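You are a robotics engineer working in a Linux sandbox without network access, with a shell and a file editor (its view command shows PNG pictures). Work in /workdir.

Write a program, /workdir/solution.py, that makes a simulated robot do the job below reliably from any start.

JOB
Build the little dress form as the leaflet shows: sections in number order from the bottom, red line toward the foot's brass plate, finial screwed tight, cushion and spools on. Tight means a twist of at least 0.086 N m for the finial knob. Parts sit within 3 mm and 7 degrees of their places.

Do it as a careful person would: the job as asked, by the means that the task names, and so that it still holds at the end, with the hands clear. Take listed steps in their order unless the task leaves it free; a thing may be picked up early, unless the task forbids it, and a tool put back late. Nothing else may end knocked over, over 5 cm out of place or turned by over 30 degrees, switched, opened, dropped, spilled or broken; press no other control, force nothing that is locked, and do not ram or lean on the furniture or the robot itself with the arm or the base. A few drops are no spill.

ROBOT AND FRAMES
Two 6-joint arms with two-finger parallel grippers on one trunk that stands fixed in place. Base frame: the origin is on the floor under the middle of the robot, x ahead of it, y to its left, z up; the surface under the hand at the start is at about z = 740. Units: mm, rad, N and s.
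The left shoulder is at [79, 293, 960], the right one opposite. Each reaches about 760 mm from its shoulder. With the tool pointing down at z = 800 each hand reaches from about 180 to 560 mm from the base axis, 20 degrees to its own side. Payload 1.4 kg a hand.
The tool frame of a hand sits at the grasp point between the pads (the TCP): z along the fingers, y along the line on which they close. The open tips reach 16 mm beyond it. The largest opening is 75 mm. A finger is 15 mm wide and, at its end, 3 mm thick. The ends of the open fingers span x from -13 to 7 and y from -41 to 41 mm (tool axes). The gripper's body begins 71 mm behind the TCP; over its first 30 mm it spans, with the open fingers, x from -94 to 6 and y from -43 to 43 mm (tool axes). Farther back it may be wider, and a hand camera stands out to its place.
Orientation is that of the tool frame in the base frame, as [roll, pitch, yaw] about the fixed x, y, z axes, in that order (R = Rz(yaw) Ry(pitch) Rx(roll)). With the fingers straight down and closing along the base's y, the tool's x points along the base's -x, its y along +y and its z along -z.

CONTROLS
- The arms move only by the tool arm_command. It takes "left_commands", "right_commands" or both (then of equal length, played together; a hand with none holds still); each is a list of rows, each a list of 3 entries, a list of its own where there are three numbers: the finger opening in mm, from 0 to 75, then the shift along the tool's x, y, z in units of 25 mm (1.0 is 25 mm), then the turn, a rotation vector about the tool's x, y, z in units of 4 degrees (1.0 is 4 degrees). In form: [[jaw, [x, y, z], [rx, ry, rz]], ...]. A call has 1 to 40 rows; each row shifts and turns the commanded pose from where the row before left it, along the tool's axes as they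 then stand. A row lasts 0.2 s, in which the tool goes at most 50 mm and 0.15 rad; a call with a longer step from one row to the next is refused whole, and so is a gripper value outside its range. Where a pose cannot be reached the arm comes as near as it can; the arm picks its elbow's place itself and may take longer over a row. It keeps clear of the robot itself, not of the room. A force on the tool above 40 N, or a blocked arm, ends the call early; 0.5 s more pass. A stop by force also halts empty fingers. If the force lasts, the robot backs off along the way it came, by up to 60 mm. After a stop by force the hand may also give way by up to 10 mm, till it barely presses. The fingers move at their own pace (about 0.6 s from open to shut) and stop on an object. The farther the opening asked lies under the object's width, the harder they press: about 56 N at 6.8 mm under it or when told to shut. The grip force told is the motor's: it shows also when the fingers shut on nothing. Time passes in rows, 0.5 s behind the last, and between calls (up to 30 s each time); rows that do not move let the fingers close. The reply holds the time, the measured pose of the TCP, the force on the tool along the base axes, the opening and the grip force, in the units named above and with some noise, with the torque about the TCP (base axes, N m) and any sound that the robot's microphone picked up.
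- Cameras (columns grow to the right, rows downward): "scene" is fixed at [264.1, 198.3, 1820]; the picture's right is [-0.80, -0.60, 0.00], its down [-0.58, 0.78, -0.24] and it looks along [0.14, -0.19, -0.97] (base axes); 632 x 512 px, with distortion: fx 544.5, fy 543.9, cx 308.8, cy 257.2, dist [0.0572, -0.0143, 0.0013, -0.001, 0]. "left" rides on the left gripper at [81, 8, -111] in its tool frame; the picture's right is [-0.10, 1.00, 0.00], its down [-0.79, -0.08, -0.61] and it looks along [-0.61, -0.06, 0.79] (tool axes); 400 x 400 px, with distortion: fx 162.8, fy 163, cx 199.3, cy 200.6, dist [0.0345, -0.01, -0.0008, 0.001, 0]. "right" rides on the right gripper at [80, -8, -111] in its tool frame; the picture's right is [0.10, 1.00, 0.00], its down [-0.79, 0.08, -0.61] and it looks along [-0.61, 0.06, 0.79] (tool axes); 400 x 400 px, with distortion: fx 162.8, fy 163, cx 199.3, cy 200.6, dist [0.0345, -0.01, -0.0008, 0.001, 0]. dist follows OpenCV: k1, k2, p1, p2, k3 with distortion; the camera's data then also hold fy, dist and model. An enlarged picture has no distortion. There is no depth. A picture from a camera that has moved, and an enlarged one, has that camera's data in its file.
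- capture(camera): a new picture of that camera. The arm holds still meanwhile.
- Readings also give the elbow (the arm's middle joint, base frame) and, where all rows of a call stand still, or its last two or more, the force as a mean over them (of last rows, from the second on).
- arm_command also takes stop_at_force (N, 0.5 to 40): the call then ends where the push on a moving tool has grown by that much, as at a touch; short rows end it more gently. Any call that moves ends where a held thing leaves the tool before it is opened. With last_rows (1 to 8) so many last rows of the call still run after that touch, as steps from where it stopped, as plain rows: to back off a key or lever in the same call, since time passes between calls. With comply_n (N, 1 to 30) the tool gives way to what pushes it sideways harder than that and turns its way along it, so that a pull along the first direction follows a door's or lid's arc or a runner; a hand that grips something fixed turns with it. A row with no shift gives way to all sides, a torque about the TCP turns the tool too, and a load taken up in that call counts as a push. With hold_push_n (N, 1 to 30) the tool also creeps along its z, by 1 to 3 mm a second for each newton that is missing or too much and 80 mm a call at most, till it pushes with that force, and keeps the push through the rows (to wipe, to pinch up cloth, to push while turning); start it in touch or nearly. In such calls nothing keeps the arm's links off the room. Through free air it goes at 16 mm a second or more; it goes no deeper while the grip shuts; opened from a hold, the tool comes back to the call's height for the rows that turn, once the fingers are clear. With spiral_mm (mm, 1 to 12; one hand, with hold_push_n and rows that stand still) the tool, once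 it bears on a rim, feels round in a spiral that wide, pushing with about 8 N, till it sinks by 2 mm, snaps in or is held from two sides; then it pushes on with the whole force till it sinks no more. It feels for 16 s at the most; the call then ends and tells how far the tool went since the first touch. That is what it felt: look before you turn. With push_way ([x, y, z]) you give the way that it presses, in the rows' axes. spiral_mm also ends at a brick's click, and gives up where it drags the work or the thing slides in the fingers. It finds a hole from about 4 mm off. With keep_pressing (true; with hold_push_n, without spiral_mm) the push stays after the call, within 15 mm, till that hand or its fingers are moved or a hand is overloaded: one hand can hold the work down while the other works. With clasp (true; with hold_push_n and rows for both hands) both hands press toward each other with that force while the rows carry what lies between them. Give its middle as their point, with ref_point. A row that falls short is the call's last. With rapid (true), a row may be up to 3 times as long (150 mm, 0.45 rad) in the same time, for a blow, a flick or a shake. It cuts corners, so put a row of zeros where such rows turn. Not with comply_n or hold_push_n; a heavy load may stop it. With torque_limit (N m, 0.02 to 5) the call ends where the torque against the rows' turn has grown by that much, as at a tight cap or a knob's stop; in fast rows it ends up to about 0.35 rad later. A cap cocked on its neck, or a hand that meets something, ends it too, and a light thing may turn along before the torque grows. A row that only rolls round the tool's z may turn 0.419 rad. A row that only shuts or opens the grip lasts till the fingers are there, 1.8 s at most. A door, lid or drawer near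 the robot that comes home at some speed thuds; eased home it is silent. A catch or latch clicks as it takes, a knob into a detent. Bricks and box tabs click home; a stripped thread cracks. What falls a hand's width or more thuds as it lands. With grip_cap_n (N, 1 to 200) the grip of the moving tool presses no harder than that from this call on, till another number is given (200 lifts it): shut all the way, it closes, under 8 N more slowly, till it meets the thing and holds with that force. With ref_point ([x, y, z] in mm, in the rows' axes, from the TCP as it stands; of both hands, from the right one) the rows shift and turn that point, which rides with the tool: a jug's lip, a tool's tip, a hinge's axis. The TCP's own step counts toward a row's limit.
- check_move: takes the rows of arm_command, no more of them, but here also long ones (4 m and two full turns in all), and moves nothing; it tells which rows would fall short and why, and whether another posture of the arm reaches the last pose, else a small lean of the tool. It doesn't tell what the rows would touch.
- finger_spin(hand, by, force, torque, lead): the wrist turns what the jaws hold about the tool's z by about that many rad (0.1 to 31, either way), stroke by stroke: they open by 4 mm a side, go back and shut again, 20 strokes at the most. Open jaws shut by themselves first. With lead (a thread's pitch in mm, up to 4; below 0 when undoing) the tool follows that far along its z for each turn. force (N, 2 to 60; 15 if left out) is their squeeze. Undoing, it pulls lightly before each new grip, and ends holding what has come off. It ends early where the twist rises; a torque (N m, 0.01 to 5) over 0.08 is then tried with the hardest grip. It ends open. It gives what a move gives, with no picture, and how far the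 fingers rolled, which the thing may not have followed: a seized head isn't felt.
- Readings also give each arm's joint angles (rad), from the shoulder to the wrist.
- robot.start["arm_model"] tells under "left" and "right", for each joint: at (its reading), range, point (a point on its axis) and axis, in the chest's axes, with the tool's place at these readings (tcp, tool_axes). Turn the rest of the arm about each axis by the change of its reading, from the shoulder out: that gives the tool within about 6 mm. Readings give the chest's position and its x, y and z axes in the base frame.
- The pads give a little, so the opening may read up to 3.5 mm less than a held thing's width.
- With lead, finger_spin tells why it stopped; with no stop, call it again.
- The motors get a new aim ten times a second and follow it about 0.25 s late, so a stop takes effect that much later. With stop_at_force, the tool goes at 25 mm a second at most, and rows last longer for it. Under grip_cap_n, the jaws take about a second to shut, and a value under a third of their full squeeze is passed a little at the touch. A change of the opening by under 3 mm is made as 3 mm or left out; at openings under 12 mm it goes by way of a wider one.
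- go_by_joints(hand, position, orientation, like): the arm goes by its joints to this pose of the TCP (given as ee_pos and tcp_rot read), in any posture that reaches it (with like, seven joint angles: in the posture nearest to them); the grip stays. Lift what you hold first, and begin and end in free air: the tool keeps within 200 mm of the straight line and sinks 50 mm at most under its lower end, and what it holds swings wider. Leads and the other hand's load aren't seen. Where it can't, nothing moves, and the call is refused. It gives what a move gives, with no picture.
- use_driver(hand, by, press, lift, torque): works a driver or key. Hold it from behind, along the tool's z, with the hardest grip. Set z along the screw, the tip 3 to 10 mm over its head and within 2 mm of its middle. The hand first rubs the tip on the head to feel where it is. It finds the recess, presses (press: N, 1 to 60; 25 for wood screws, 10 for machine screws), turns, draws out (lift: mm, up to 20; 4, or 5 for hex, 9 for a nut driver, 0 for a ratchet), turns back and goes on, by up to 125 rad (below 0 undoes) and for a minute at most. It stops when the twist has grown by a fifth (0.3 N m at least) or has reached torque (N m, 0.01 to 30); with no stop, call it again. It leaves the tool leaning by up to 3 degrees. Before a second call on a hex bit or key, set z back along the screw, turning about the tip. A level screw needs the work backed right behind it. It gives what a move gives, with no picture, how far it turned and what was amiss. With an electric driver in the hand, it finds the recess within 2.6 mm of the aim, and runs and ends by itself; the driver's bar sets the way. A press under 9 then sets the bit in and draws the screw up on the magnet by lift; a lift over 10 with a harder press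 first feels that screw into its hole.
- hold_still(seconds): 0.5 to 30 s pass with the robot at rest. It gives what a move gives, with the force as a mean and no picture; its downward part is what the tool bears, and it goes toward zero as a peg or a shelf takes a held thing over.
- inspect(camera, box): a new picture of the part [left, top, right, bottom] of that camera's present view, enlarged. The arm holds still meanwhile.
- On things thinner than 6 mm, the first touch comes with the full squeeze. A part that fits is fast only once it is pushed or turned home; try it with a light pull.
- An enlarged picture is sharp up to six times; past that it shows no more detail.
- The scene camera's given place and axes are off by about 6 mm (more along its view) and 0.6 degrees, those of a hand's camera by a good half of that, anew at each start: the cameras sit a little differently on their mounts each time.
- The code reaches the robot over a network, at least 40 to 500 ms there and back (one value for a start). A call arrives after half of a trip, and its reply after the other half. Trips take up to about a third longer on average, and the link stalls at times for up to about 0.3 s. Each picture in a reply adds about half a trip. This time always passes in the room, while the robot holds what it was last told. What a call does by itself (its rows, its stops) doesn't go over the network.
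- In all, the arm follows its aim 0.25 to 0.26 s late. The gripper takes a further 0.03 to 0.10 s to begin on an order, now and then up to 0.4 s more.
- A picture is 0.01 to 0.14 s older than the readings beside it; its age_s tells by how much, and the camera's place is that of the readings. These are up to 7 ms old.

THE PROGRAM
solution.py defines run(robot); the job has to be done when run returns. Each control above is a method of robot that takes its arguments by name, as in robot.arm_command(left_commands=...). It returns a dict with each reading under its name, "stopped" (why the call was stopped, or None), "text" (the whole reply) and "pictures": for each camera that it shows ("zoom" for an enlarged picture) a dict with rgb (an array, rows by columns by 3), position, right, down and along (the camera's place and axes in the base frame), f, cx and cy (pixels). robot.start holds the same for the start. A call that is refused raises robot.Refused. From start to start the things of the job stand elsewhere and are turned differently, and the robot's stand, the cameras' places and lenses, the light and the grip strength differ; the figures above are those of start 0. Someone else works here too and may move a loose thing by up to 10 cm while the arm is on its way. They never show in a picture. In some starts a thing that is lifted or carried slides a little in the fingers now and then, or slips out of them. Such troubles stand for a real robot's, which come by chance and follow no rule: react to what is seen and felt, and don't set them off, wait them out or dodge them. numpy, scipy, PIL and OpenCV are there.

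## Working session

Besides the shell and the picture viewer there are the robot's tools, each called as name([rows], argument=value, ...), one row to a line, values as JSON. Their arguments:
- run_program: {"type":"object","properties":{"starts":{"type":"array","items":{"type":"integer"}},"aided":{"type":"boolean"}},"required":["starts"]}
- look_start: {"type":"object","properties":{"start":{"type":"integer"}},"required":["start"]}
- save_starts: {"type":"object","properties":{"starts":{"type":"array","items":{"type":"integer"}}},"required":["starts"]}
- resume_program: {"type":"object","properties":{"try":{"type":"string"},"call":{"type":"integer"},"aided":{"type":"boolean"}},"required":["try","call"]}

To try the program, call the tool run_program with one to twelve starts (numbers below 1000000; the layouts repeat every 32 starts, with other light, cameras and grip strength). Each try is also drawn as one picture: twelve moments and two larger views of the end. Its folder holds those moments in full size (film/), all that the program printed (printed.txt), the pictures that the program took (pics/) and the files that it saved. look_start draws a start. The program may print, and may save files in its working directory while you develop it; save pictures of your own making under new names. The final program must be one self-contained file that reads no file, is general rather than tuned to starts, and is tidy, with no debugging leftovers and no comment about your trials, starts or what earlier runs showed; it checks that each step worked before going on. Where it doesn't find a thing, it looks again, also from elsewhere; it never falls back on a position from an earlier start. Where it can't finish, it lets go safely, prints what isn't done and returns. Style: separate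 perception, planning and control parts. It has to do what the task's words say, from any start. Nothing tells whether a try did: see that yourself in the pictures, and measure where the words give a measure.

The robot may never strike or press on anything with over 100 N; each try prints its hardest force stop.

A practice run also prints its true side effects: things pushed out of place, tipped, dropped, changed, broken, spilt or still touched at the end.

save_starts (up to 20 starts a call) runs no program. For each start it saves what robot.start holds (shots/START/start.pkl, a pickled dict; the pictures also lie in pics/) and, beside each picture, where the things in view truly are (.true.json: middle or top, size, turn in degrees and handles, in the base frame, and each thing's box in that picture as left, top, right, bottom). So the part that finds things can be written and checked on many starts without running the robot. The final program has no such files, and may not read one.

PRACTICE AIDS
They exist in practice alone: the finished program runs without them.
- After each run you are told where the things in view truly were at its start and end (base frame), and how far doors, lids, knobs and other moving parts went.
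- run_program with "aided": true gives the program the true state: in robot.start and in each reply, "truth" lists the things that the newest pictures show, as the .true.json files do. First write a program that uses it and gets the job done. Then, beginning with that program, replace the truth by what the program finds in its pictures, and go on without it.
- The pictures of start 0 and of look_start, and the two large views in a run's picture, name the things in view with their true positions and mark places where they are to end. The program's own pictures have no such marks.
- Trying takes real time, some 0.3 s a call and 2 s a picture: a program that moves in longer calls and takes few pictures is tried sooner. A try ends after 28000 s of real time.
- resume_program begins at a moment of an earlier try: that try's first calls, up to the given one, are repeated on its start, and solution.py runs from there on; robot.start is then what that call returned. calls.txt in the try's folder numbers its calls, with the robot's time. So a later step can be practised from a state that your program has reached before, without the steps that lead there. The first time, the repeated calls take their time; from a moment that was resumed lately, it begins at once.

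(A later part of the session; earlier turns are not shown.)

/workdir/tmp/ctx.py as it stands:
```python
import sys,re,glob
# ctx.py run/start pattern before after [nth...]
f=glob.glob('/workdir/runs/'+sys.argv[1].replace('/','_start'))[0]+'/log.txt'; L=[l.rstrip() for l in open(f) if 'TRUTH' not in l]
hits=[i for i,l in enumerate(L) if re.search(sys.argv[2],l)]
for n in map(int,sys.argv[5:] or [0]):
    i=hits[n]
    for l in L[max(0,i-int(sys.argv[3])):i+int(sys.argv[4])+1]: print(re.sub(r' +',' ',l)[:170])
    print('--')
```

View /workdir/tmp/o.png

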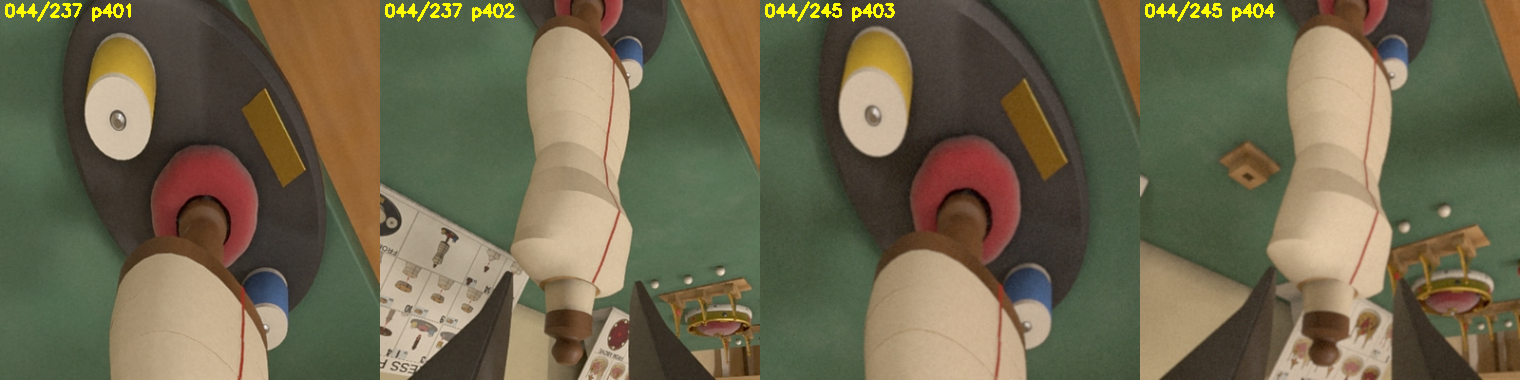

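```bash
cd /workdir; python3 tmp/ctx.py 044/225 "sit right" 14 4 | cut -c1-190 | head -30; echo ------; python3 tmp/ctx.py 044/225 "won't go on" 16 3 | cut -c1-190 | head -30
```

```text
[c263 p104 t424] align [-0.9 -1. 37.4 0.2 0.5 0. ]
[c264 p104 t430] down 31.90 [-13.3 1.7 13.5] force [ 0.3 1.2 -0.9]
[c265 p104 t436] down -0.50 [6.2 1.1 5.6] force [0.9 1.3 1.1]
[c266 p104 t441] down -0.50 [ 6.2 -0.6 5.1] force [0.9 0.9 2.1]
[c267 p104 t446] down -0.50 [5.5 0.2 4.2] force [-0.5 -1.3 3.3]
[c269 p105 t448] measure blue spool q=0.54 n=140 px=0.24 True 0.80 chi=0
[c269 p105 t448] measure foot q=0.00 n=0 px=0.13 False 3.37 chi=0
[c269 p105 t448] seated [ 6.7 1.1 5.9 -0.1 -1.5 -0. ]
[c273 p106 t452] measure blue spool q=0.36 n=111 px=0.23 False 4.01 chi=0
[c273 p106 t452] measure blue spool q=0.35 n=107 px=0.23 False 4.42 chi=0
[c273 p106 t452] measure blue spool q=0.36 n=108 px=0.23 False 7.12 chi=0
[c273 p106 t452] measure blue spool q=0.68 n=214 px=0.23 True 14.38 chi=2
[c273 p106 t452] measure foot q=0.00 n=0 px=0.13 False 3.25 chi=2
[c273 p106 t452] left [ 9.6 1.9 4.4 4.1 -9. 0.3]
[c273 p106 t452] SETBACK the blue spool doesn't sit right
[c276 p107 t455] measure section 2 q=0.72 n=47 px=1.90 True 1.96 chi=2
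[c276 p107 t455] measure hem board q=0.80 n=28 px=3.16 True 1.63 chi=1
[c276 p107 t455] measure section 6 q=0.42 n=19 px=2.57 False 0.93 chi=1
[c276 p107 t455] measure section 4 q=0.92 n=76 px=1.66 True 1.00 chi=1
--
------
[c349 p132 t628] down 17.50 [-3.7 -0.9 16.7] force [-0.3 0.3 1.2]
[c351 p133 t629] measure cushion q=0.68 n=156 px=0.27 True 0.87 chi=0
[c351 p133 t629] measure foot q=0.82 n=67 px=0.28 True 1.05 chi=4
[c351 p133 t629] seated [-3.4 -1.4 17.1 -0.6 0.2 0. ]
[c354 p134 t635] measure cushion q=0.74 n=187 px=0.27 True 0.87 chi=0
[c354 p134 t635] measure foot q=0.82 n=78 px=0.28 True 1.09 chi=5
[c354 p134 t635] align [-1.3 -0.7 26.1 -0. 0.2 0. ]
[c356 p135 t640] measure cushion q=0.72 n=181 px=0.27 True 0.87 chi=0
[c356 p135 t640] measure foot q=0.89 n=92 px=0.28 True 0.94 chi=1
[c356 p135 t640] align [ 0.1 -0.2 26.6 0.1 -0.1 0. ]
[c357 p135 t646] down 17.50 [-0.3 -3.4 17.1] force [0. 0.1 3.1]
[c358 p135 t650] down 17.50 [-0.6 -1.9 17. ] force [0.5 0.3 2.1]
[c359 p135 t654] down 17.50 [-2.7 -0.8 16.7] force [-0.3 1.1 1.4]
[c361 p136 t656] measure cushion q=0.70 n=174 px=0.27 True 0.87 chi=1
[c361 p136 t656] measure foot q=0.81 n=66 px=0.28 True 1.05 chi=3
[c361 p136 t656] seated [-0.8 -0.3 17.7 -0.3 -0.5 -0. ]
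[c362 p136 t657] SETBACK the cushion won't go on
[c365 p137 t660] measure foot q=0.73 n=168 px=1.07 True 1.21 chi=3
[c365 p137 t660] measure shoulder q=0.89 n=100 px=1.39 True 1.52 chi=1
[c365 p137 t660] measure section 1 q=0.75 n=16 px=3.04 True 1.05 chi=2
--
```

```bash
cd /workdir; python3 tmp/ctx.py 044/239 "blocked" 8 6 | cut -c1-190 | head -40; echo -----; python3 tmp/ctx.py 044/237 "sit right" 14 4 | cut -c1-190 | head -30; wc -l src/*.py
```

```text
[c184 p91 t287] measure shoulder q=0.77 n=52 px=1.62 True 1.27 chi=3
[c184 p91 t287] measure pole q=0.78 n=97 px=0.89 True 0.77 chi=6
[c184 p91 t287] measure neck q=0.72 n=21 px=1.98 True 0.80 chi=1
[c185 p91 t294] settle [0.6 0.6 0.3]
[c187 p92 t295] measure foot q=0.61 n=209 px=0.48 True 2.04 chi=4
[c187 p92 t295] at [-2.5 -1.6 -3.8]
[c188 p92 t297] again glide [-1. 0.7 -0.9]
[c189 p92 t298] gripped foot gap 20.00 width 20.00 force [1.2 0.1 1.6] moved [-0.6 1.5 0.1]
[c193 p92 t306] STOPPED arm_command stopped in row 9 (right hand): the arm was blocked; the commanded pose is now the measured one
[c193 p92 t306] SETBACK stopped in row 9 (right hand): the arm was blocked; the commanded pose is now the measured one
[c196 p93 t311] measure shoulder q=0.80 n=52 px=1.63 True 2.06 chi=25
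[c196 p93 t311] measure pole q=0.81 n=103 px=0.91 True 0.97 chi=9
[c196 p93 t311] measure neck q=0.68 n=20 px=1.99 True 0.89 chi=1
[c197 p94 t311] measure foot q=0.57 n=197 px=0.47 True 11.22 chi=1
[c201 p94 t320] ===== find foot
--
-----
[c346 p128 t582] align [-0.4 -0.6 26.4 0.2 0.2 -0. ]
[c347 p128 t588] down 17.50 [-4.1 -4. 10.7] force [ 0.5 -0.6 0.2]
[c348 p128 t594] down -0.50 [ 0.8 -2.3 3.3] force [-0.9 2.1 5.8]
[c349 p128 t599] down -0.50 [ 2.5 -3.1 1.2] force [-1.1 0.7 1.9]
[c350 p128 t603] down -0.50 [ 5. -3.8 -0.8] force [-1.7 0.1 3.3]
[c352 p129 t604] measure cushion q=0.50 n=82 px=0.29 True 0.88 chi=0
[c352 p129 t604] measure foot q=0.44 n=48 px=0.28 True 1.24 chi=3
[c352 p129 t604] seated [ 5.2 -3.5 -0.7 -1.2 -0.3 -0. ]
[c356 p130 t608] measure cushion q=0.44 n=109 px=0.27 False 2.41 chi=3
[c356 p130 t608] measure cushion q=0.46 n=113 px=0.27 False 3.27 chi=3
[c356 p130 t608] measure cushion q=0.42 n=92 px=0.27 False 7.37 chi=3
[c356 p130 t608] measure cushion q=0.57 n=155 px=0.27 True 16.51 chi=7
[c356 p130 t608] measure foot q=0.69 n=72 px=0.27 True 1.22 chi=3
[c356 p130 t608] left [-3.6 -0.2 11.5 27.6 1.6 -0.4]
[c356 p130 t608] SETBACK the cushion doesn't sit right
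[c359 p131 t611] measure foot q=0.77 n=151 px=1.06 True 1.08 chi=3
[c359 p131 t611] measure section 1 q=0.86 n=55 px=2.14 True 1.73 chi=2
[c359 p131 t611] measure section 7 q=0.62 n=16 px=3.48 True 1.49 chi=1
[c359 p131 t611] measure section 5 q=0.59 n=20 px=2.79 True 0.88 chi=3
--
   162 src/a_geometry.py
   266 src/b_shapes.py
   269 src/c_vision.py
   167 src/d_belief.py
   351 src/e_eyes.py
   441 src/f_planning.py
   192 src/g_control.py
   269 src/h_handling.py
   261 src/i_building.py
   145 src/j_job.py
    71 src/kin0.py
    64 src/models0.py
   112 src/vis0.py
   124 src/z_dev.py
  2894 total
```

```bash
cd /workdir; cat src/i_building.py
```

```text
from h_handling import *

# ======================================================================================================
# Skills: fitting parts and tightening the finial
# ======================================================================================================

# How far the top of the form may shift and turn while the finial is turned, and the finial against that top.
SWAYING, ON_STUD = np.array([1.0, 1.0, 0.3, 0.004, 0.004, 0.08]), np.array([0.5, 0.5, 0.6, 0.015, 0.015, 0.01])
# How far a part may lie from under the place where it slipped out.
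DROPPED = np.array([3.0, 3.0, 4.0, 0.1, 0.1, 0.06])
# How hard a part is pressed home.
PUSH = 3.0
# How high the finial stands over its seat when its thread begins to take.
THREAD = 6.0
# Turning the finial twists the form: first by the play of its joints, then like a spring of about 0.6 N m a rad.
PLAY_TWIST, TIGHT_TWIST, MOST_TWIST = 0.27, 0.5, 0.57
# What the wrist must feel beyond the free running of the finial, in N m: well over the 0.086 that count as tight.
TIGHT_TORQUE = 0.12
# Swings of the form's top that leave each joint in the middle of its play.
SWAYS = (0.22, -0.18, 0.14, -0.1, 0.06, -0.03, 0.0)


def support_of(name):
    return "foot" if name in ORDER[1:5] else "shoulder" if name == "finial" else ORDER[ORDER.index(name) - 1]


class Building(Handling):
    """Puts held parts on the form by sight, and works the finial."""

    def seat_of(self, name):
        """The pose in which a part sits on the one under it; of alike ones, that nearest to its present turn."""
        under = support_of(name)
        seat = self.belief.where(under) @ inv(PLACES[under][0]) @ PLACES[name][0]
        step = 1e-3 if name in ROUND else math.pi / 2 if name == "pole" else math.tau
        if under == "pole":
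            quarters = round(heading(inv(seat) @ self.belief.where("foot")) / (math.pi / 2))
            seat = seat @ pose(rz(quarters * math.pi / 2))
        return seat @ pose(rz(step * round(heading(inv(seat) @ self.belief.where(name)) / step)))

    def offset(self, name):
        """The twist from a part's seat to where it is."""
        return twist(inv(self.seat_of(name)) @ self.belief.where(name))

    def over_seat(self, name, height, turn=0.0):
        """The tool pose that holds a part at a height over its seat."""
        return self.seat_of(name) @ pose(rz(turn), UP * height) @ inv(self.belief.poses[name])

    def watch(self, side, name, spread=ON_FORM / 2, both=False, least=0.4):
        """Measures a part and, if it shows, the one under it, which may have moved by a spread."""
        eye, under = self.eyes[side], support_of(name)
        points = [carry(T, SHAPES[name].vertices) for T in (self.belief.where(name), self.seat_of(name))]
        if under != "foot":
            vertices = SHAPES[under].vertices
            points.append(carry(self.belief.where(under), vertices[vertices[:, 2] > SHAPES[under].height - 48]))
        view = eye.zoom(np.vstack(points), 25 if under == "foot" else 8)
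        if not any(eye.measure(view, name, least, IN_HAND * scale) for scale in (0.33, 1, 3, 7)):
            raise Setback(f"the {name} doesn't show where it should")
        if not any(eye.measure(view, under, 0.4, spread * scale) for scale in ((1, 3, 8) if both else (1,))) and both:
            raise Setback(f"the {under} doesn't show where it should")

    def align(self, side, name, height):
        """Brings a held part to a height right over its seat."""
        for _ in range(4):
            self.arms[side].ease(self.over_seat(name, height))
            self.watch(side, name)
            note("align", self.offset(name) * [1, 1, 1, 57, 57, 57])
            if norm(self.offset(name)[:2]) < 1.1:
                break

    def lower(self, side, name, floor):
        """Wiggles a part in at its entry, and on down to a height over its seat."""
        arm, entry = self.arms[side], PLACES[name][1]
        height, stuck = self.offset(name)[2], 0
        while height > floor + 0.8 and stuck < 2:
            aim = floor - 0.5 if height < entry - 5 else max(entry - 2.5, floor - 0.5)
            heights = np.linspace(height, aim, int(abs(height - aim) / 2.2) + 2)[1:]
            arm.wiggle([self.over_seat(name, h) for h in heights], PUSH)
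            stuck += self.offset(name)[2] > height - 1.5
            height = self.offset(name)[2]
            note("down", aim, self.offset(name)[:3], "force", arm.force)
        arm.relax()

    def fit(self, move):
        """Puts the held part on the form. The finial is only started on its thread."""
        name, side = move.name, move.side
        arm, belief, entry = self.arms[side], self.belief, PLACES[name][1]
        floor = THREAD * (name == "finial")
        self.hover(side, move.target @ inv(belief.poses[name]), entry + 26, entry + 18, entry + 12)
        self.check_load(side)
        self.watch(side, name, ON_FORM * 2, both=True)
        for _ in range(3):
            self.align(side, name, entry + 6)
            self.lower(side, name, floor)
            if name == "finial":
                arm.trace([self.over_seat(name, floor - 2, -0.1 * (k + 1)) for k in range(10)])
            self.watch(side, name)
            note("seated", self.offset(name) * [1, 1, 1, 57, 57, 57])
            if self.offset(name)[2] < max(entry - 4, floor + 0.8) and norm(self.offset(name)[3:5]) < 0.07:
                break
            if name == "finial":
                arm.trace([self.over_seat(name, entry + 2, 0.1 * (k + 1)) for k in range(10)])
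            arm.glide(self.over_seat(name, entry + 8), 25)
        else:
            raise Setback(f"the {name} won't go on")
        seat = self.seat_of(name) @ shift(0, 0, floor)
        self.let_go(side)
        belief.put_on(name, support_of(name), seat, ON_FORM * 2)
        self.rise(side, 28)
        if not self.seated(side, name):
            raise Setback(f"the {name} doesn't sit right")

    def seated(self, side, name):
        """Whether a part that has been let go plainly shows on its seat."""
        self.watch(side, name, least=0.55)
        offset = self.offset(name) - [0, 0, THREAD * (name == "finial"), 0, 0, 0]
        note("left", offset * [1, 1, 1, 57, 57, 57])
        return norm(offset[:2]) < 2.5 and abs(offset[2]) < 2.0 and norm(offset[3:]) < 0.1

    def lose(self, name):
        """A part that slips out over its seat may well have dropped onto it, or onto what sticks up there."""
        aside = self.offset(name)[:2] if self.belief.on_foot(name) and support_of(name) in self.built else [99, 99]
        if norm(aside) < max(6, 0.6 * SHAPES[name].radius):
            height = 2 if norm(aside) < 3 else min(PLACES[name][1], 12) - 2
            self.belief.put_on(name, support_of(name), self.seat_of(name) @ shift(*aside, height), DROPPED)
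        else:
            self.belief.forget(name)

    def form_twist(self, side):
        """Looks at the top of the form; gives how far it is twisted clockwise against the foot."""
        eye, height = self.eyes[side], np.clip(self.offset("finial")[2], 0, THREAD + 1)
        view = eye.zoom(np.vstack([carry(self.belief.where(name), SHAPES[name].vertices)
                                   for name in ("shoulder", "finial")]), 8)
        if not any(eye.measure(view, "shoulder", 0.4, SWAYING * scale) for scale in (1, [3] * 3 + [1] * 3, 6)):
            raise Setback("the shoulder doesn't show where it should")
        self.belief.put_on("finial", "shoulder", self.seat_of("finial") @ shift(0, 0, height), ON_STUD)
        if not any(eye.measure(view, "finial", 0.35, ON_STUD * scale) for scale in (0, [2, 2, 5, 1, 1, 0])):
            raise Setback("the finial doesn't show where it should")
        turned = -heading(inv(self.belief.where("foot")) @ self.belief.where("shoulder"))
        note("twist", math.degrees(turned), "height", self.offset("finial")[2], self.arms[side].force, float(self.arms[side].torque[2]))
        return turned

    def round_finial(self, strokes, azimuth):
        """The pose of a hand that is to grip the finial from an azimuth."""
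        return pose(rz(azimuth), self.belief.where("finial")[:3, 3]) @ strokes.grasp.hand

    def come_to_finial(self):
        """Brings an open hand round the finial; gives the strokes that it can make there."""
        plans = [self.planner.plan_strokes(side) for side in sorted(SIDES, key=lambda side: side != self.busy)]
        strokes = next((plan for plan in plans if plan), None)
        if strokes is None:
            raise Setback("no hand can turn the finial")
        side, middle = strokes.side, (strokes.first + strokes.last) / 2
        self.arms[side].jaw = strokes.grasp.opening
        self.hover(side, self.round_finial(strokes, middle), 28, 20, 10)
        self.form_twist(side)
        self.arms[side].glide(self.round_finial(strokes, middle))
        return strokes, middle

    def grip_finial(self, strokes, now, azimuth):
        """Swings the open hand round the finial to an azimuth and grips. Gives its pose against the form's axis."""
        side, arm = strokes.side, self.arms[strokes.side]
        if abs(azimuth - now) > 0.01:
            arm.trace([self.round_finial(strokes, a) for a in np.linspace(now, azimuth, 13)[1:]], 200)
        for _ in range(3):
            self.form_twist(side)
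            T = self.round_finial(strokes, azimuth)
            note("knob", arm.miss(T))
            if norm(arm.miss(T) / [2.5, 2.5, 1.5]) < 1:
                break
            arm.ease(T)
        hand = inv(pose(rz(azimuth), self.belief.where("finial")[:3, 3])) @ self.belief.hand(side)
        hand[1, 3] = 0
        arm.shut(FULL_GRIP)
        if abs(arm.gap - strokes.grasp.width + 1) > 3:
            raise Setback("the fingers didn't close on the finial")
        return hand

    def turn_finial(self, side, hand, start, end, share):
        """Carries the gripped finial round the form's axis between two azimuths; gives the form's twist.

        The top of the form is expected to turn along by a share of that.
        """
        centre = [*self.belief.where("foot")[:2, 3], self.belief.where("finial")[2, 3] - 0.3]
        azimuths = np.linspace(start, end, int(abs(end - start) / 0.1) + 2)[1:]
        self.arms[side].trace([pose(rz(azimuth), centre) @ hand for azimuth in azimuths], torque_limit=0.3)
        self.belief.poses["shoulder"] = self.belief.poses["shoulder"] @ pose(rz(share * (end - start)))
        return self.form_twist(side)

    def stroke(self, strokes, hand, step, running):
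        """Turns the gripped finial in steps till the stroke ends or it is tight, then lets the form unwind.

        Gives the hand's azimuth and whether the finial is tight. Adds to the torques felt while it runs free.
        """
        side, azimuth, turned, tight = strokes.side, strokes.first, 0.0, False
        while azimuth > strokes.last + 0.01 and not tight:
            loaded = turned > PLAY_TWIST + 0.04
            start, azimuth = azimuth, max(azimuth - (0.12 if loaded else step), strokes.last)
            turned = self.turn_finial(side, hand, start, azimuth, 0.4 * loaded)
            torque = self.arms[side].torque[2]
            if turned < PLAY_TWIST + 0.04:
                running.append(torque)
            tight = turned > (TIGHT_TWIST if torque - np.median(running or [0.05]) > TIGHT_TORQUE else MOST_TWIST)
        if turned > PLAY_TWIST + 0.04:
            note("LOADED", math.degrees(turned), float(torque), float(np.median(running or [0.05])), tight)
            start, azimuth = azimuth, min(azimuth + turned - PLAY_TWIST, strokes.first)
            self.turn_finial(side, hand, start, azimuth, 1.0)
        return azimuth, tight

    def tighten(self):
        """Screws the finial down stroke by stroke, with care in the first strokes and near its seat."""
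        strokes, azimuth = self.come_to_finial()
        side, heights, running, tight = strokes.side, [], [], False
        while not tight:
            hand = self.grip_finial(strokes, azimuth, strokes.first)
            heights.append(self.offset("finial")[2])
            if len(heights) > 10 and heights[-11] - heights[-1] < 0.5:
                raise Setback("the finial doesn't go down")
            step = 0.2 if heights[-1] < 0.45 else 0.45 if len(heights) < 2 or heights[-1] < 0.9 else math.pi
            azimuth, tight = self.stroke(strokes, hand, step, running)
            self.arms[side].open(strokes.grasp.opening)
        self.form_twist(side)
        self.rise(side, 28)
        if self.offset("finial")[2] > 1.5:
            raise Setback("the finial jams above its seat")

    def straighten(self):
        """Sways the form by its tight finial less and less, then eases its top in line with the foot and over it."""
        strokes, azimuth = self.come_to_finial()
        side, arm, belief = strokes.side, self.arms[strokes.side], self.belief
        centre = (belief.where("finial")[:2, 3] + belief.where("foot")[:2, 3]) / 2
        hand = self.grip_finial(strokes, azimuth, azimuth)
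        turned = self.form_twist(side)
        for wanted in SWAYS:
            start, azimuth = azimuth, float(np.clip(azimuth + turned + wanted, strokes.last, strokes.first))
            turned = self.turn_finial(side, hand, start, azimuth, 1.0)
        for _ in range(5):
            top = belief.where("finial")[:3, 3]
            note("centring", centre - top[:2], top[:2] - belief.where("foot")[:2, 3])
            if abs(turned) < 0.025 and norm(centre - top[:2]) < 0.8:
                break
            arm.ease(pose(rz(turned), [*centre, top[2]]) @ shift(*-top) @ belief.hand(side))
            turned = self.form_twist(side)
        arm.open(strokes.grasp.opening)
        self.rise(side, 28)
        return strokes

    def review(self, strokes):
        """Looks over the whole form from a step back; gives each part's twist from its place on the foot."""
        side, belief, eye = strokes.side, self.belief, self.eyes[strokes.side]
        middle = (strokes.first + strokes.last) / 2
        self.hover(side, shift(*rz(middle) @ [-70, 0, 0]) @ self.round_finial(strokes, middle), 0, -20)
        for name in ORDER[ORDER.index("hem board"):ORDER.index("shoulder")]:
            belief.put_on(name, "foot", belief.where("foot") @ PLACES[name][0], SWAYING)
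        offsets = {}
        for names in (ORDER[:5], ORDER[5:]):
            view = eye.zoom(np.vstack([carry(belief.where(name), SHAPES[name].vertices) for name in names]), 8)
            for name in names:
                if eye.measure(view, name, 0.35, ON_FORM):
                    offsets[name] = twist(inv(belief.where("foot") @ PLACES[name][0]) @ belief.where(name))
                    note("review", name, offsets[name] * [1, 1, 1, 57, 57, 57])
        return offsets
```

```bash
cd /workdir; cat src/h_handling.py
```

```text
from g_control import *

# ======================================================================================================
# Skills: getting about, taking parts and putting them down
# ======================================================================================================

# Lookouts of the left arm, mirrored for the right: bearing and distance from the shoulder, height, turn, tilt.
LOOKOUTS = [(0.0, 310, 1000, 0.0, 0.05), (0.35, 400, 980, -0.9, 0.25), (0.3, 260, 990, -1.5, 0.05),
            (0.75, 270, 990, -0.3, 0.0), (0.35, 470, 980, 0.3, 0.3), (0.0, 450, 1000, 0.0, 0.3),
            (-0.25, 470, 940, 1.1, 0.35), (0.0, 300, 1020, 1.2, 0.55), (-0.24, 280, 1030, 0.9, 0.33),
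            (-0.6, 480, 990, 0.45, 0.42), (-0.8, 340, 980, -0.6, 0.1), (-0.8, 400, 950, -0.75, 0.4)]
# How far a search strays from them, so that each one sees the table anew.
STRAYING = np.array([0.1, 20, 15, 0.25, 0.06])
PARKED = (0.6, 230, 1000, 0.0, 0.2)
# How far a part may shift and turn in the fingers.
IN_HAND = np.array([1.2, 0.7, 1.2, 0.03, 0.04, 0.02])
# The same for a part on the form, between two looks.
ON_FORM = np.array([0.7, 0.7, 0.3, 0.006, 0.006, 0.01])
# Grips: one that leaves the cushion round, one that doesn't roll a part with slanting sides, and the hardest.
SOFT_SQUEEZE, SQUEEZE, FULL_GRIP = 6.0, 16.0, 200.0
FOOT_WEIGHT = 11.5


class Handling:
    """Works with one arm at a time, while the other is parked."""

    def __init__(self, robot):
        self.belief = Belief()
        self.arms = {side: Arm(robot, self.belief, side) for side in SIDES}
        self.eyes = {side: Eye(robot, self.belief, arm) for side, arm in self.arms.items()}
        self.planner, self.charted, self.busy, self.built = None, False, None, []
        self.random = np.random.default_rng(0)

    def load(self, side):
        return next((name for name, holder in self.belief.holder.items() if holder == side), None)

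    def bulk(self, side):
        """The opening of a hand, and its load with the pose in it."""
        arm, name = self.arms[side], self.load(side)
        return max(arm.gap, arm.jaw), name and (name, self.belief.poses[name])

    def clearance(self, side, q):
        return self.planner.room().clearance(side, q, *self.bulk(side))

    def route(self, side, q):
        return self.planner.room().route(side, self.arms[side].q, q, *self.bulk(side))

    def travel(self, side, q):
        """Takes an arm through the room to a posture, after parking the other."""
        if self.busy not in (None, side):
            self.park()
        self.busy, route = side, self.route(side, q)
        if route is None:
            raise Setback("there is no free way")
        self.arms[side].follow(route, 140 if self.load(side) else 200)

    def park(self):
        if self.busy:
            self.travel(self.busy, posture(self.busy, *PARKED))
            self.busy = None

    def hover(self, side, T, *heights):
        """Travels to the first of some heights above a tool pose that is in reach."""
        for height in heights:
            q, margin = self.belief.readings_for(side, shift(0, 0, height) @ T)
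            if margin > 0.03:
                return self.travel(side, q)
        raise Setback("a pose is out of reach")

    def rise(self, side, height):
        """Lifts a hand straight up as far as it reaches, or else up and back."""
        now = self.belief.hand(side)
        for way, share in itertools.product((UP, 0.6 * (UP - now[:3, 2])), (1, 0.7, 0.45)):
            T = shift(*way * share * height) @ now
            if self.belief.readings_for(side, T)[1] > 0.02:
                return self.arms[side].glide(T)

    def survey(self):
        """Goes round all lookouts, high above the table: finds the parts, charts the rest, calibrates the arms."""
        for side, arm in self.arms.items():
            arm.jump(posture(side, *PARKED))
        for side, arm in self.arms.items():
            checks = 0
            for lookout in LOOKOUTS:
                arm.follow([posture(side, *lookout)])
                if checks < 2:
                    checks += self.eyes[side].check_fingers()
                self.eyes[side].sweep(for_chart=True)
            arm.follow([posture(side, *PARKED)])
        self.chart()

    def chart(self):
        """A part that is still missing counts as a fixture, so only a chart made with all of them found is final."""
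        self.planner = Planner(self.belief, *chart_table(self.eyes.values(), self.belief))
        self.charted = len(self.belief.poses) == len(SHAPES)

    def look_round(self, side, *fixed):
        """Checks the loose parts in sight. What was built goes along when the foot is moved."""
        self.eyes[side].sweep([*fixed, *self.built[1:]])
        for name in self.built[1:]:
            if "foot" not in self.belief.poses:
                self.belief.forget(name)
            elif name not in self.belief.poses:
                self.belief.put_on(name, "foot", self.belief.where("foot") @ PLACES[name][0], ON_FORM * 2)

    def search(self):
        """Goes round the lookouts till no part is missing."""
        for eye in self.eyes.values():
            eye.tried.clear()
        for side in sorted(SIDES, key=lambda side: side != self.busy):
            lookouts = LOOKOUTS + STRAYING * self.random.uniform(-1, 1, np.shape(LOOKOUTS))
            postures = [q for q, margin in (joints(side, lookout_pose(side, *at)) for at in lookouts) if margin > 0.03]
            self.arms[side].jaw = WIDEST
            while postures:
                q = postures.pop(np.argmin([norm(q - self.arms[side].q) for q in postures]))
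                if self.clearance(side, q) > 20 and self.route(side, q):
                    self.travel(side, q)
                    self.look_round(side)
                    if len(self.belief.poses) == len(SHAPES):
                        return
        raise Setback("can't find: " + ", ".join(name for name in ORDER if name not in self.belief.poses))

    def approach(self, move):
        """Brings the open hand over a part and makes sure of it and of its neighbours."""
        name, side = move.name, move.side
        self.arms[side].jaw = move.grasp.opening
        self.hover(side, self.belief.where(name) @ move.grasp.hand, HOVER + 15, HOVER, 25)
        if not self.eyes[side].confirm(name, IN_HAND if self.belief.on_foot(name) else on_table(1.5, 0.04)):
            self.belief.forget(name)
            raise Setback(f"the {name} isn't where it was")
        self.look_round(side, name)

    def grip(self, move):
        """Brings the fingers round a part, by sight, and closes them."""
        name, side, grasp = move.name, move.side, move.grasp
        arm, eye, belief = self.arms[side], self.eyes[side], self.belief
        T = belief.where(name) @ grasp.hand
        if self.planner.room(name).reaches(side, T, grasp.opening, HOVER) < 1.5:
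            raise Setback(f"there is no room to take the {name}")
        arm.settle(shift(0, 0, 22) @ T, 2.0, 4.0, 2)
        arm.glide(T)
        if not eye.confirm(name, on_table(0.7, 0.015)):
            raise Setback(f"the {name} isn't between the fingers")
        T = belief.where(name) @ grasp.hand
        note("at", arm.miss(T))
        for correct in (arm.glide, arm.glide, arm.ease, arm.glide):
            if norm(arm.miss(T) / [2.5, 2.5, 1.6]) > 1:
                correct(T)
                note("again", correct.__name__, arm.miss(T))
        held = inv(T) @ shift(*arm.miss(T)) @ belief.where(name)
        held[1, 3] = inv(grasp.hand)[1, 3]
        arm.shut(SOFT_SQUEEZE if name == "cushion" else SQUEEZE if grasp.width > 24 else FULL_GRIP)
        note("gripped", name, "gap", arm.gap, "width", grasp.width, "force", arm.force, "moved", arm.miss(T))
        least, most = 0.85 * grasp.width - 2, 1.05 * grasp.width + 2.5
        if belief.fallen(name):
            least, most = 3, grasp.opening - 3
        if not least < arm.gap < most:
            raise Setback(f"the fingers didn't close on the {name}")
        belief.put(name, held, IN_HAND, side)

    def pick(self, move):
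        name, side = move.name, move.side
        self.grip(move)
        if name == "foot":
            self.arms[side].hoist(shift(0, 0, 27) @ self.belief.hand(side), FOOT_WEIGHT)
        else:
            self.rise(side, 22 + self.belief.on_foot(name) * PLACES[name][1])
        self.check_load(side)
        note("lifted", name, "gap", self.arms[side].gap, "force", self.arms[side].force, "moved", twist(move.grasp.hand @ self.belief.poses[name]) * [1, 1, 1, 57, 57, 57])

    def slide(self, move):
        """Draws a part that lies too far out over the felt: the foot half lifted, the cushion under a fingertip."""
        name, side, grasp = move.name, move.side, move.grasp
        arm, T = self.arms[side], self.belief.where(name) @ grasp.hand
        if grasp.width:
            self.grip(move)
        else:
            arm.settle(shift(0, 0, 14) @ T, 2.0, 3.0)
            arm.glide(T, 25)
            self.belief.put(name, inv(grasp.hand), IN_HAND, side)
        arm.weight = FOOT_WEIGHT / 2 if grasp.width else -2.5
        arm.glide(T, 25)
        arm.glide(move.target @ grasp.hand, 35)
        note("slid", arm.miss(move.target @ grasp.hand), arm.force)
        self.release(side)

    def check_load(self, side):
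        name = self.load(side)
        if self.arms[side].gap < 1.5 or not self.eyes[side].confirm(name, IN_HAND):
            raise Setback(f"the {name} isn't in the hand as it should be")

    def hand_for(self, name, target):
        """The tool pose that gives a held part a pose; a round part keeps its present turn."""
        if name in ROUND:
            target = target @ pose(rz(heading(inv(target) @ self.belief.where(name))))
        return target @ inv(self.belief.poses[name])

    def let_go(self, side):
        arm = self.arms[side]
        arm.relax()
        if arm.gap > 1.5:
            arm.open(arm.gap + 14)

    def set_down(self, side, target, by_sight=True):
        arm, belief, name = self.arms[side], self.belief, self.load(side)
        self.hover(side, target @ inv(belief.poses[name]), 25, 15)
        self.look_round(side)
        if by_sight:
            self.check_load(side)
        T = self.hand_for(name, target)
        if self.planner.room().reaches(side, T, arm.gap + 12, 15) < 1.5:
            raise Setback(f"there is no room to put the {name} down")
        arm.settle(shift(0, 0, 12) @ T, 4.0, 2.5, 3)
        for depth in (1.5, 3.5, 6.0):
            arm.glide(shift(0, 0, -depth) @ T, 30)
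            if arm.miss(T)[2] > -1.0:
                break
        note("down", arm.miss(T), arm.force)
        self.release(side)

    def release(self, side):
        """Leaves a held part on the table, and sees how it has come to rest."""
        belief, name = self.belief, self.load(side)
        now = belief.where(name)
        self.let_go(side)
        belief.put(name, standing(*now[:2, 3], heading(now)), on_table(1, 0.02))
        self.rise(side, HOVER)
        if lean(now) > 0.15 or not self.eyes[side].confirm(name, on_table(2, 0.04)):
            belief.forget(name)
            self.look_round(side)

    def lose(self, name):
        self.belief.forget(name)

    def recover(self):
        """After a setback: gets the working hand clear and empty, and looks afresh."""
        side = self.busy
        if side is None:
            return
        arm, name = self.arms[side], self.load(side)
        arm.pause()
        if name and (arm.gap < 1.5 or arm.jaw > 0):
            note("DROPPED", name)
            self.lose(name)
            name = None
        if name is None and arm.jaw == 0:
            self.let_go(side)
        if self.clearance(side, arm.q) < 40:
            self.rise(side, HOVER)
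        self.look_round(side)
        if name is None:
            return
        in_sight = self.eyes[side].confirm(name, IN_HAND * 2)
        target = self.planner.spot_for_load(name, side, arm.gap)
        if target is None:
            return self.unload(side)
        self.set_down(side, target, in_sight)

    def unload(self, side):
        """The last resort: lowers a load straight down till it all but touches something, and lets go."""
        now = self.belief.hand(side)
        poses = [shift(0, 0, -depth) @ now for depth in range(0, 400, 2)]
        free = list(itertools.takewhile(lambda T: self.belief.readings_for(side, T)[1] > 0.01
                                        and self.clearance(side, self.belief.readings_for(side, T)[0]) > 1, poses))
        if free:
            self.arms[side].glide(free[-1], 40)
        self.let_go(side)
        self.belief.forget(self.load(side))
        self.rise(side, HOVER)
```

```bash
cd /workdir; cat src/j_job.py; cat src/g_control.py
```

```text
from i_building import *

# ======================================================================================================
# The job
# ======================================================================================================

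MOST_TRIES = 8


class Job(Building):
    """Decides from the state of the work what comes next, and tries again after a setback."""

    def __init__(self, robot):
        super().__init__(robot)
        self.handy, self.tight, self.straight = set(), False, False
        self.tries, self.moves = collections.Counter(), collections.defaultdict(list)

    def plan(self, name, way, ghosts=(), away_from=None):
        return self.planner.plan(name, way, ghosts, self.moves[name], away_from)

    def begin(self, move):
        """Should the move fail, its grasp is less likely to be chosen again."""
        self.moves[move.name].append(move)
        self.approach(move)

    def shift_part(self, move):
        self.begin(move)
        if move.way == "slide":
            self.slide(move)
        else:
            self.pick(move)
            self.set_down(move.side, move.target)
        if move.name in self.belief.poses and not self.belief.fallen(move.name):
            self.moves[move.name].clear()

    def stage(self, name):
        """Stands a part on a handier spot of the table, or else moves a neighbour that hems it in."""
        for part in [name] + [other for other in self.planner.neighbours(name) if other not in self.built]:
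            moves = [self.plan(part, way, away_from=None if part == name else name) for way in ("lift", "slide")]
            if any(moves):
                return self.shift_part(min(filter(None, moves), key=lambda move: move.cost))
        raise Setback(f"no hand can take the {name}")

    def place_foot(self, name):
        """Stands the foot where both hands reach the top of the form, with its plate toward the robot if that works."""
        move = self.plan(name, "fit")
        if move is None:
            return self.stage(name)
        self.shift_part(move)
        if math.sin(heading(move.target)) < 0 or self.tries["place_foot", name] > 1:
            self.built.append(name)

    def make_handy(self, name):
        """Sees to it that a part can be taken for building once the form has grown to its place."""
        if self.tries["make_handy", name] > 3 or self.plan(name, "fit", ORDER[1:ORDER.index(name)]):
            self.handy.add(name)
        else:
            self.stage(name)

    def add(self, name):
        move = self.plan(name, "fit")
        if move is None:
            return self.stage(name)
        self.begin(move)
        if not (self.belief.on_foot(name) and self.seated(move.side, name)):
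            self.pick(move)
            self.fit(move)
        self.built.append(name)

    def find(self, name):
        """A bare foot that has been moved is stood on its site again."""
        if self.built == [name]:
            self.built.clear()
        self.search()

    def fasten(self, name):
        self.tighten()
        self.tight = True

    def finish(self, name):
        offsets = self.review(self.straighten())
        turns = [abs(offset[5]) for part, offset in offsets.items() if part in SECTIONS + ["hem board", "shoulder"]]
        if len(turns) < 5 or ndimage.median_filter(turns, 3, mode="mirror").max() > 0.08:
            raise Setback("the form isn't seen to be straight")
        self.straight = True

    def next_step(self):
        """The next thing to do and the part that it is about, or None when all is done."""
        left = [name for name in ORDER if name not in self.built]
        missing = [name for name in ORDER if name not in self.belief.poses]
        if missing:
            return self.find, missing[0]
        if not self.charted:
            self.chart()
        self.planner.amend_chart()
        fallen = [name for name in left if self.belief.fallen(name)]
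        if fallen:
            return self.stage, fallen[0]
        if "foot" in left:
            blocking = [name for name in left[1:] if self.planner.in_the_way(name)]
            return (self.stage, blocking[0]) if blocking else (self.place_foot, "foot")
        self.planner.site = self.belief.where("foot").copy()
        awkward = [name for name in left if name not in self.handy]
        if awkward:
            return self.make_handy, min(awkward, key=lambda name: self.belief.where(name)[0, 3])
        if left:
            return self.add, left[0]
        if not self.tight:
            return self.fasten, "finial"
        return None if self.straight else (self.finish, "finial")

    def attempt(self, action, *arguments):
        try:
            action(*arguments)
        except (Setback, ValueError, LookupError) as setback:
            print("Setback:", setback)
            note("SETBACK", str(setback) if isinstance(setback, Setback) else "CRASH " + __import__("traceback").format_exc())
            return False
        return True

    def work(self):
        while step := self.next_step():
            key = step[0].__name__, step[1]
            self.tries[key] += 1
            note("=====", *key)
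            if self.tries[key] > MOST_TRIES:
                break
            if not self.attempt(*step) and not any(self.attempt(self.recover) for _ in range(4)):
                break
        if self.busy and self.load(self.busy):
            self.attempt(self.unload, self.busy)

    def report(self):
        left = [name for name in ORDER if name not in self.built]
        undone = (f"not on the form: {', '.join(left)}" if left else "the finial isn't tight" if not self.tight
                  else None if self.straight else "the form isn't seen to be straight")
        print(f"Not finished: {undone}." if undone else "The dress form is built and its finial is tight.")


def run(robot):
    job = Job(robot)
    if job.attempt(job.survey):
        job.work()
        job.attempt(job.park)
    job.report()
from f_planning import *

# ======================================================================================================
# Control
# ======================================================================================================

# How far each joint trails its command, by friction, once it has moved.
FRICTION = np.array([0.0045, 0.014, 0.007, 0.007, 0.0075, 0.0065])
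# A swing of the joints that overcomes their friction and hardly shifts the tool.
SWING = np.array([0.005, 0.0135, -0.0105, 0.008, 0.008, 0.0065])
# What the command must add to the joints for the sag of an empty arm.
BIAS = np.array([0.0, -0.004, -0.001, -0.001, 0.0, 0.0])
# How hard the joints hold against a load, in N mm for each rad.
STIFFNESS = np.array([85e3, 85e3, 85e3, 10e3, 10e3, 10e3])
# An arm that trails its command by much more than this counts as blocked.
MOST_LAG = 80.0


def paced(side, path, speed):
    """Postures, one to a row, along a chain of postures: easing in and out, at up to a speed in mm/s."""
    fine = np.vstack([np.linspace(a, b, 12, endpoint=False) for a, b in zip(path, path[1:])] + [path[-1]])
    poses = [forward(side, q) for q in fine]
    steps = np.array([twist(inv(A) @ B) for A, B in zip(poses, poses[1:])])
    lengths = np.max([norm(steps[:, :3], axis=1), 330 * norm(steps[:, 3:], axis=1),
                      280 * abs(np.diff(fine, axis=0)).max(1)], 0)
    way = np.concatenate([[0], np.cumsum(lengths + 1e-6)])
    ramp = 2 + int(speed / 80)
    count = int(way[-1] / (0.2 * speed)) + ramp
    pace = np.minimum((np.minimum(np.arange(count), np.arange(count)[::-1]) + 1) / ramp, 1)
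    marks = np.cumsum(pace) / pace.sum() * way[-1]
    return list(np.column_stack([np.interp(marks, way, angles) for angles in fine.T]))


class Arm:
    """Moves one arm along joint paths and keeps the belief up with its readings."""

    def __init__(self, robot, belief, side):
        self.robot, self.belief, self.side = robot, belief, side
        self.jaw, self.camera_offsets, self.bias, self.weight = WIDEST, [], BIAS, 0.0
        self.aim = self.read_joints(robot.start)
        self.take(robot.start)

    def read_joints(self, reply):
        q = np.delete(reply[f"{self.side}_joint angles"], 2) - np.array([0, 0, 1, 1, 1, 0]) * math.pi / 2
        return q * [-1, 1, 1, 1, -1, -1] if self.side == "left" else q

    def take(self, reply):
        self.q, self.gap = self.read_joints(reply), reply[f"{self.side}_finger_gap"]
        self.force = np.array(reply[f"{self.side}_force"])  # dev
        self.torque, self.stopped, self.fresh = reply[f"{self.side}_torque"], reply["stopped"], True
        if f"{self.side} hand out of reach" in reply["text"]:
            self.stopped = "a pose is out of reach"
        if self.stopped:
            self.aim = self.q
        self.belief.read(self.side, self.q, self.aim - self.command(self.q), self.weight)

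    def read_camera(self, camera):
        """A picture's camera pose is a finer reading than the joints', but for a fixed offset."""
        T = camera @ inv(MOUNT[self.side])
        if self.fresh:
            self.camera_offsets.append(T[:3, 3] - forward(self.side, self.q)[:3, 3])
        T[:3, 3] -= np.mean(self.camera_offsets, 0)
        self.q, self.fresh = joints(self.side, T)[0], False
        self.belief.read(self.side, self.q, self.aim - self.command(self.q), self.weight)

    def command(self, q, push=0.0):
        """The aim at which the arm rests at joint readings, bearing its load and pressing down with a force."""
        T, points, axes = chain(self.side, q)
        levers = np.cross(axes, T[:3, 3] - points)
        give = (self.weight - push) * levers[:, 2] / STIFFNESS
        return q + self.bias + give * MOST_LAG / max(norm(give @ levers), MOST_LAG)

    def order(self, control, aim, **arguments):
        try:
            reply = control(**arguments)
        except self.robot.Refused as refusal:
            raise Setback(str(refusal)) from refusal
        self.aim = aim
        self.take(reply)

    def jump(self, q):
        """Goes by joints through free air; afterwards the robot's command is known exactly."""
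        T = forward(self.side, q)
        self.order(self.robot.go_by_joints, q, hand=self.side, position=T[:3, 3].tolist(),
                   orientation=Rotation.from_matrix(T[:3, :3]).as_euler("xyz").tolist())

    def play(self, aims, **options):
        """Plays one row for each aim."""
        for first in range(0, len(aims), 40):
            chunk = aims[first:first + 40]
            poses = [forward(self.side, q) for q in [self.aim, *chunk]]
            steps = [twist(inv(A) @ B) for A, B in zip(poses, poses[1:])]
            rows = [[float(self.jaw), (step[:3] / 25).tolist(), (step[3:] / math.radians(4)).tolist()]
                    for step in steps]
            self.order(self.robot.arm_command, chunk[-1], **{f"{self.side}_commands": rows}, **options)
            if self.stopped:
                raise Setback(self.stopped)

    def follow(self, postures, speed=200.0):
        """Goes through postures and comes to rest in the last."""
        self.bias = BIAS
        aims = [self.command(q) for q in postures]
        aims[-1] += np.sign(postures[-1] - [self.q, *postures][-2]) * FRICTION
        self.play(paced(self.side, [self.aim, *aims], speed) + [aims[-1]] * 2)
        self.jump(aims[-1])

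    def line(self, T):
        """Joint readings along the straight way to a true tool pose."""
        now = self.belief.hand(self.side)
        count = int(norm(T[:3, 3] - now[:3, 3]) / 15) + 1
        path = [self.belief.readings_for(self.side, blend(now, T, (k + 1) / count)) for k in range(count)]
        if path[-1][1] < 0:
            raise Setback("a pose is out of reach")
        return [q for q, _ in path]

    def glide(self, T, speed=60.0):
        """Takes the tool straight to a true pose, leading each joint by its friction or by the lead that it has."""
        path = self.line(T)
        way = np.clip((path[-1] - self.q) / 0.004, -1, 1)
        lead = way * np.clip(np.sign(way) * (self.aim - self.command(self.q)), FRICTION, 1.7 * FRICTION)
        self.play(paced(self.side, [self.aim, *(self.command(q) + lead for q in path)], speed))

    def trace(self, poses, speed=150.0, **options):
        """Takes the tool through true poses, leading each joint by its friction in the way that it then moves."""
        path = paced(self.side, [self.q] + [self.belief.readings_for(self.side, T)[0] for T in poses], speed)
        leads = np.clip(np.diff([self.q, *path], axis=0) / 0.002, -1, 1) * FRICTION
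        self.play([self.command(q) + lead for q, lead in zip(path, leads)], **options)

    def miss(self, T):
        """How far the tool is short of a pose."""
        return T[:3, 3] - self.belief.hand(self.side)[:3, 3]

    def ease(self, T, speed=60.0):
        """Goes straight to a pose and swings out there, which leaves the joints free of their friction."""
        path = self.line(T)
        aims = [self.command(q) for q in path]
        approach = paced(self.side, [self.aim, *aims], speed) if norm(self.miss(T)) > 4 else []
        swings = [aims[-1] + size * (-1) ** k * SWING for k, size in enumerate(np.linspace(1.9, 0.5, 8))]
        self.play(approach + [aim for aim in swings for _ in range(2)] + aims[-1:])
        self.bias = self.bias + 0.5 * np.clip(path[-1] - self.q, -0.03, 0.03)

    def settle(self, T, across, along, tries=3):
        """Eases to a pose till it is met sideways and in height."""
        for _ in range(tries):
            self.ease(T)
            miss = self.miss(T)
            note("settle", miss)
            if norm(miss[:2]) < across and abs(miss[2]) < along:
                break

    def hoist(self, T, weight):
        """Lifts a heavy load to a pose, and corrects the guess of its weight by how far the arm sags."""
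        for share in (0.35, 0.7, 1.0):
            self.weight = share * weight
            self.glide(self.belief.hand(self.side))
        for _ in range(4):
            self.glide(T, 25)
            note("hoist", self.weight, self.miss(T), self.force)
            if abs(self.miss(T)[2]) < 9:
                break
            self.weight = float(np.clip(self.weight + self.miss(T)[2] / 5, 0, 15))

    def wiggle(self, poses, push):
        """Goes through poses with swinging joints, which keeps friction away, and at the last presses down."""
        path = [self.belief.readings_for(self.side, T)[0] for T in poses]
        aims = [self.command(q) for q in path] + [self.command(path[-1], push * min(k / 5, 1)) for k in range(8)]
        sizes = [1.9] * (len(aims) - 2) + [1.1, 0.0]
        self.play([aim + size * (-1) ** k * SWING for k, (aim, size) in enumerate(zip(aims, sizes)) for _ in range(2)])

    def relax(self):
        """Stays in place, neither pressing nor bearing anything."""
        self.weight, self.bias = 0.0, BIAS if self.weight else self.bias
        self.glide(self.belief.hand(self.side))

    def shut(self, force):
        self.jaw = 0.0
        self.play([self.aim] * 3, grip_cap_n=force)

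    def open(self, jaw):
        self.jaw = min(jaw, WIDEST)
        self.pause()

    def pause(self):
        self.play([self.aim] * 3)

    def steady(self):
        """A stretched arm swings on after a move; waits till it is still."""
        for _ in range(8 if self.fresh and self.q[2] < STRETCHED else 0):
            before = self.q
            self.pause()
            if abs(self.q - before).max() < 0.003:
                break
```

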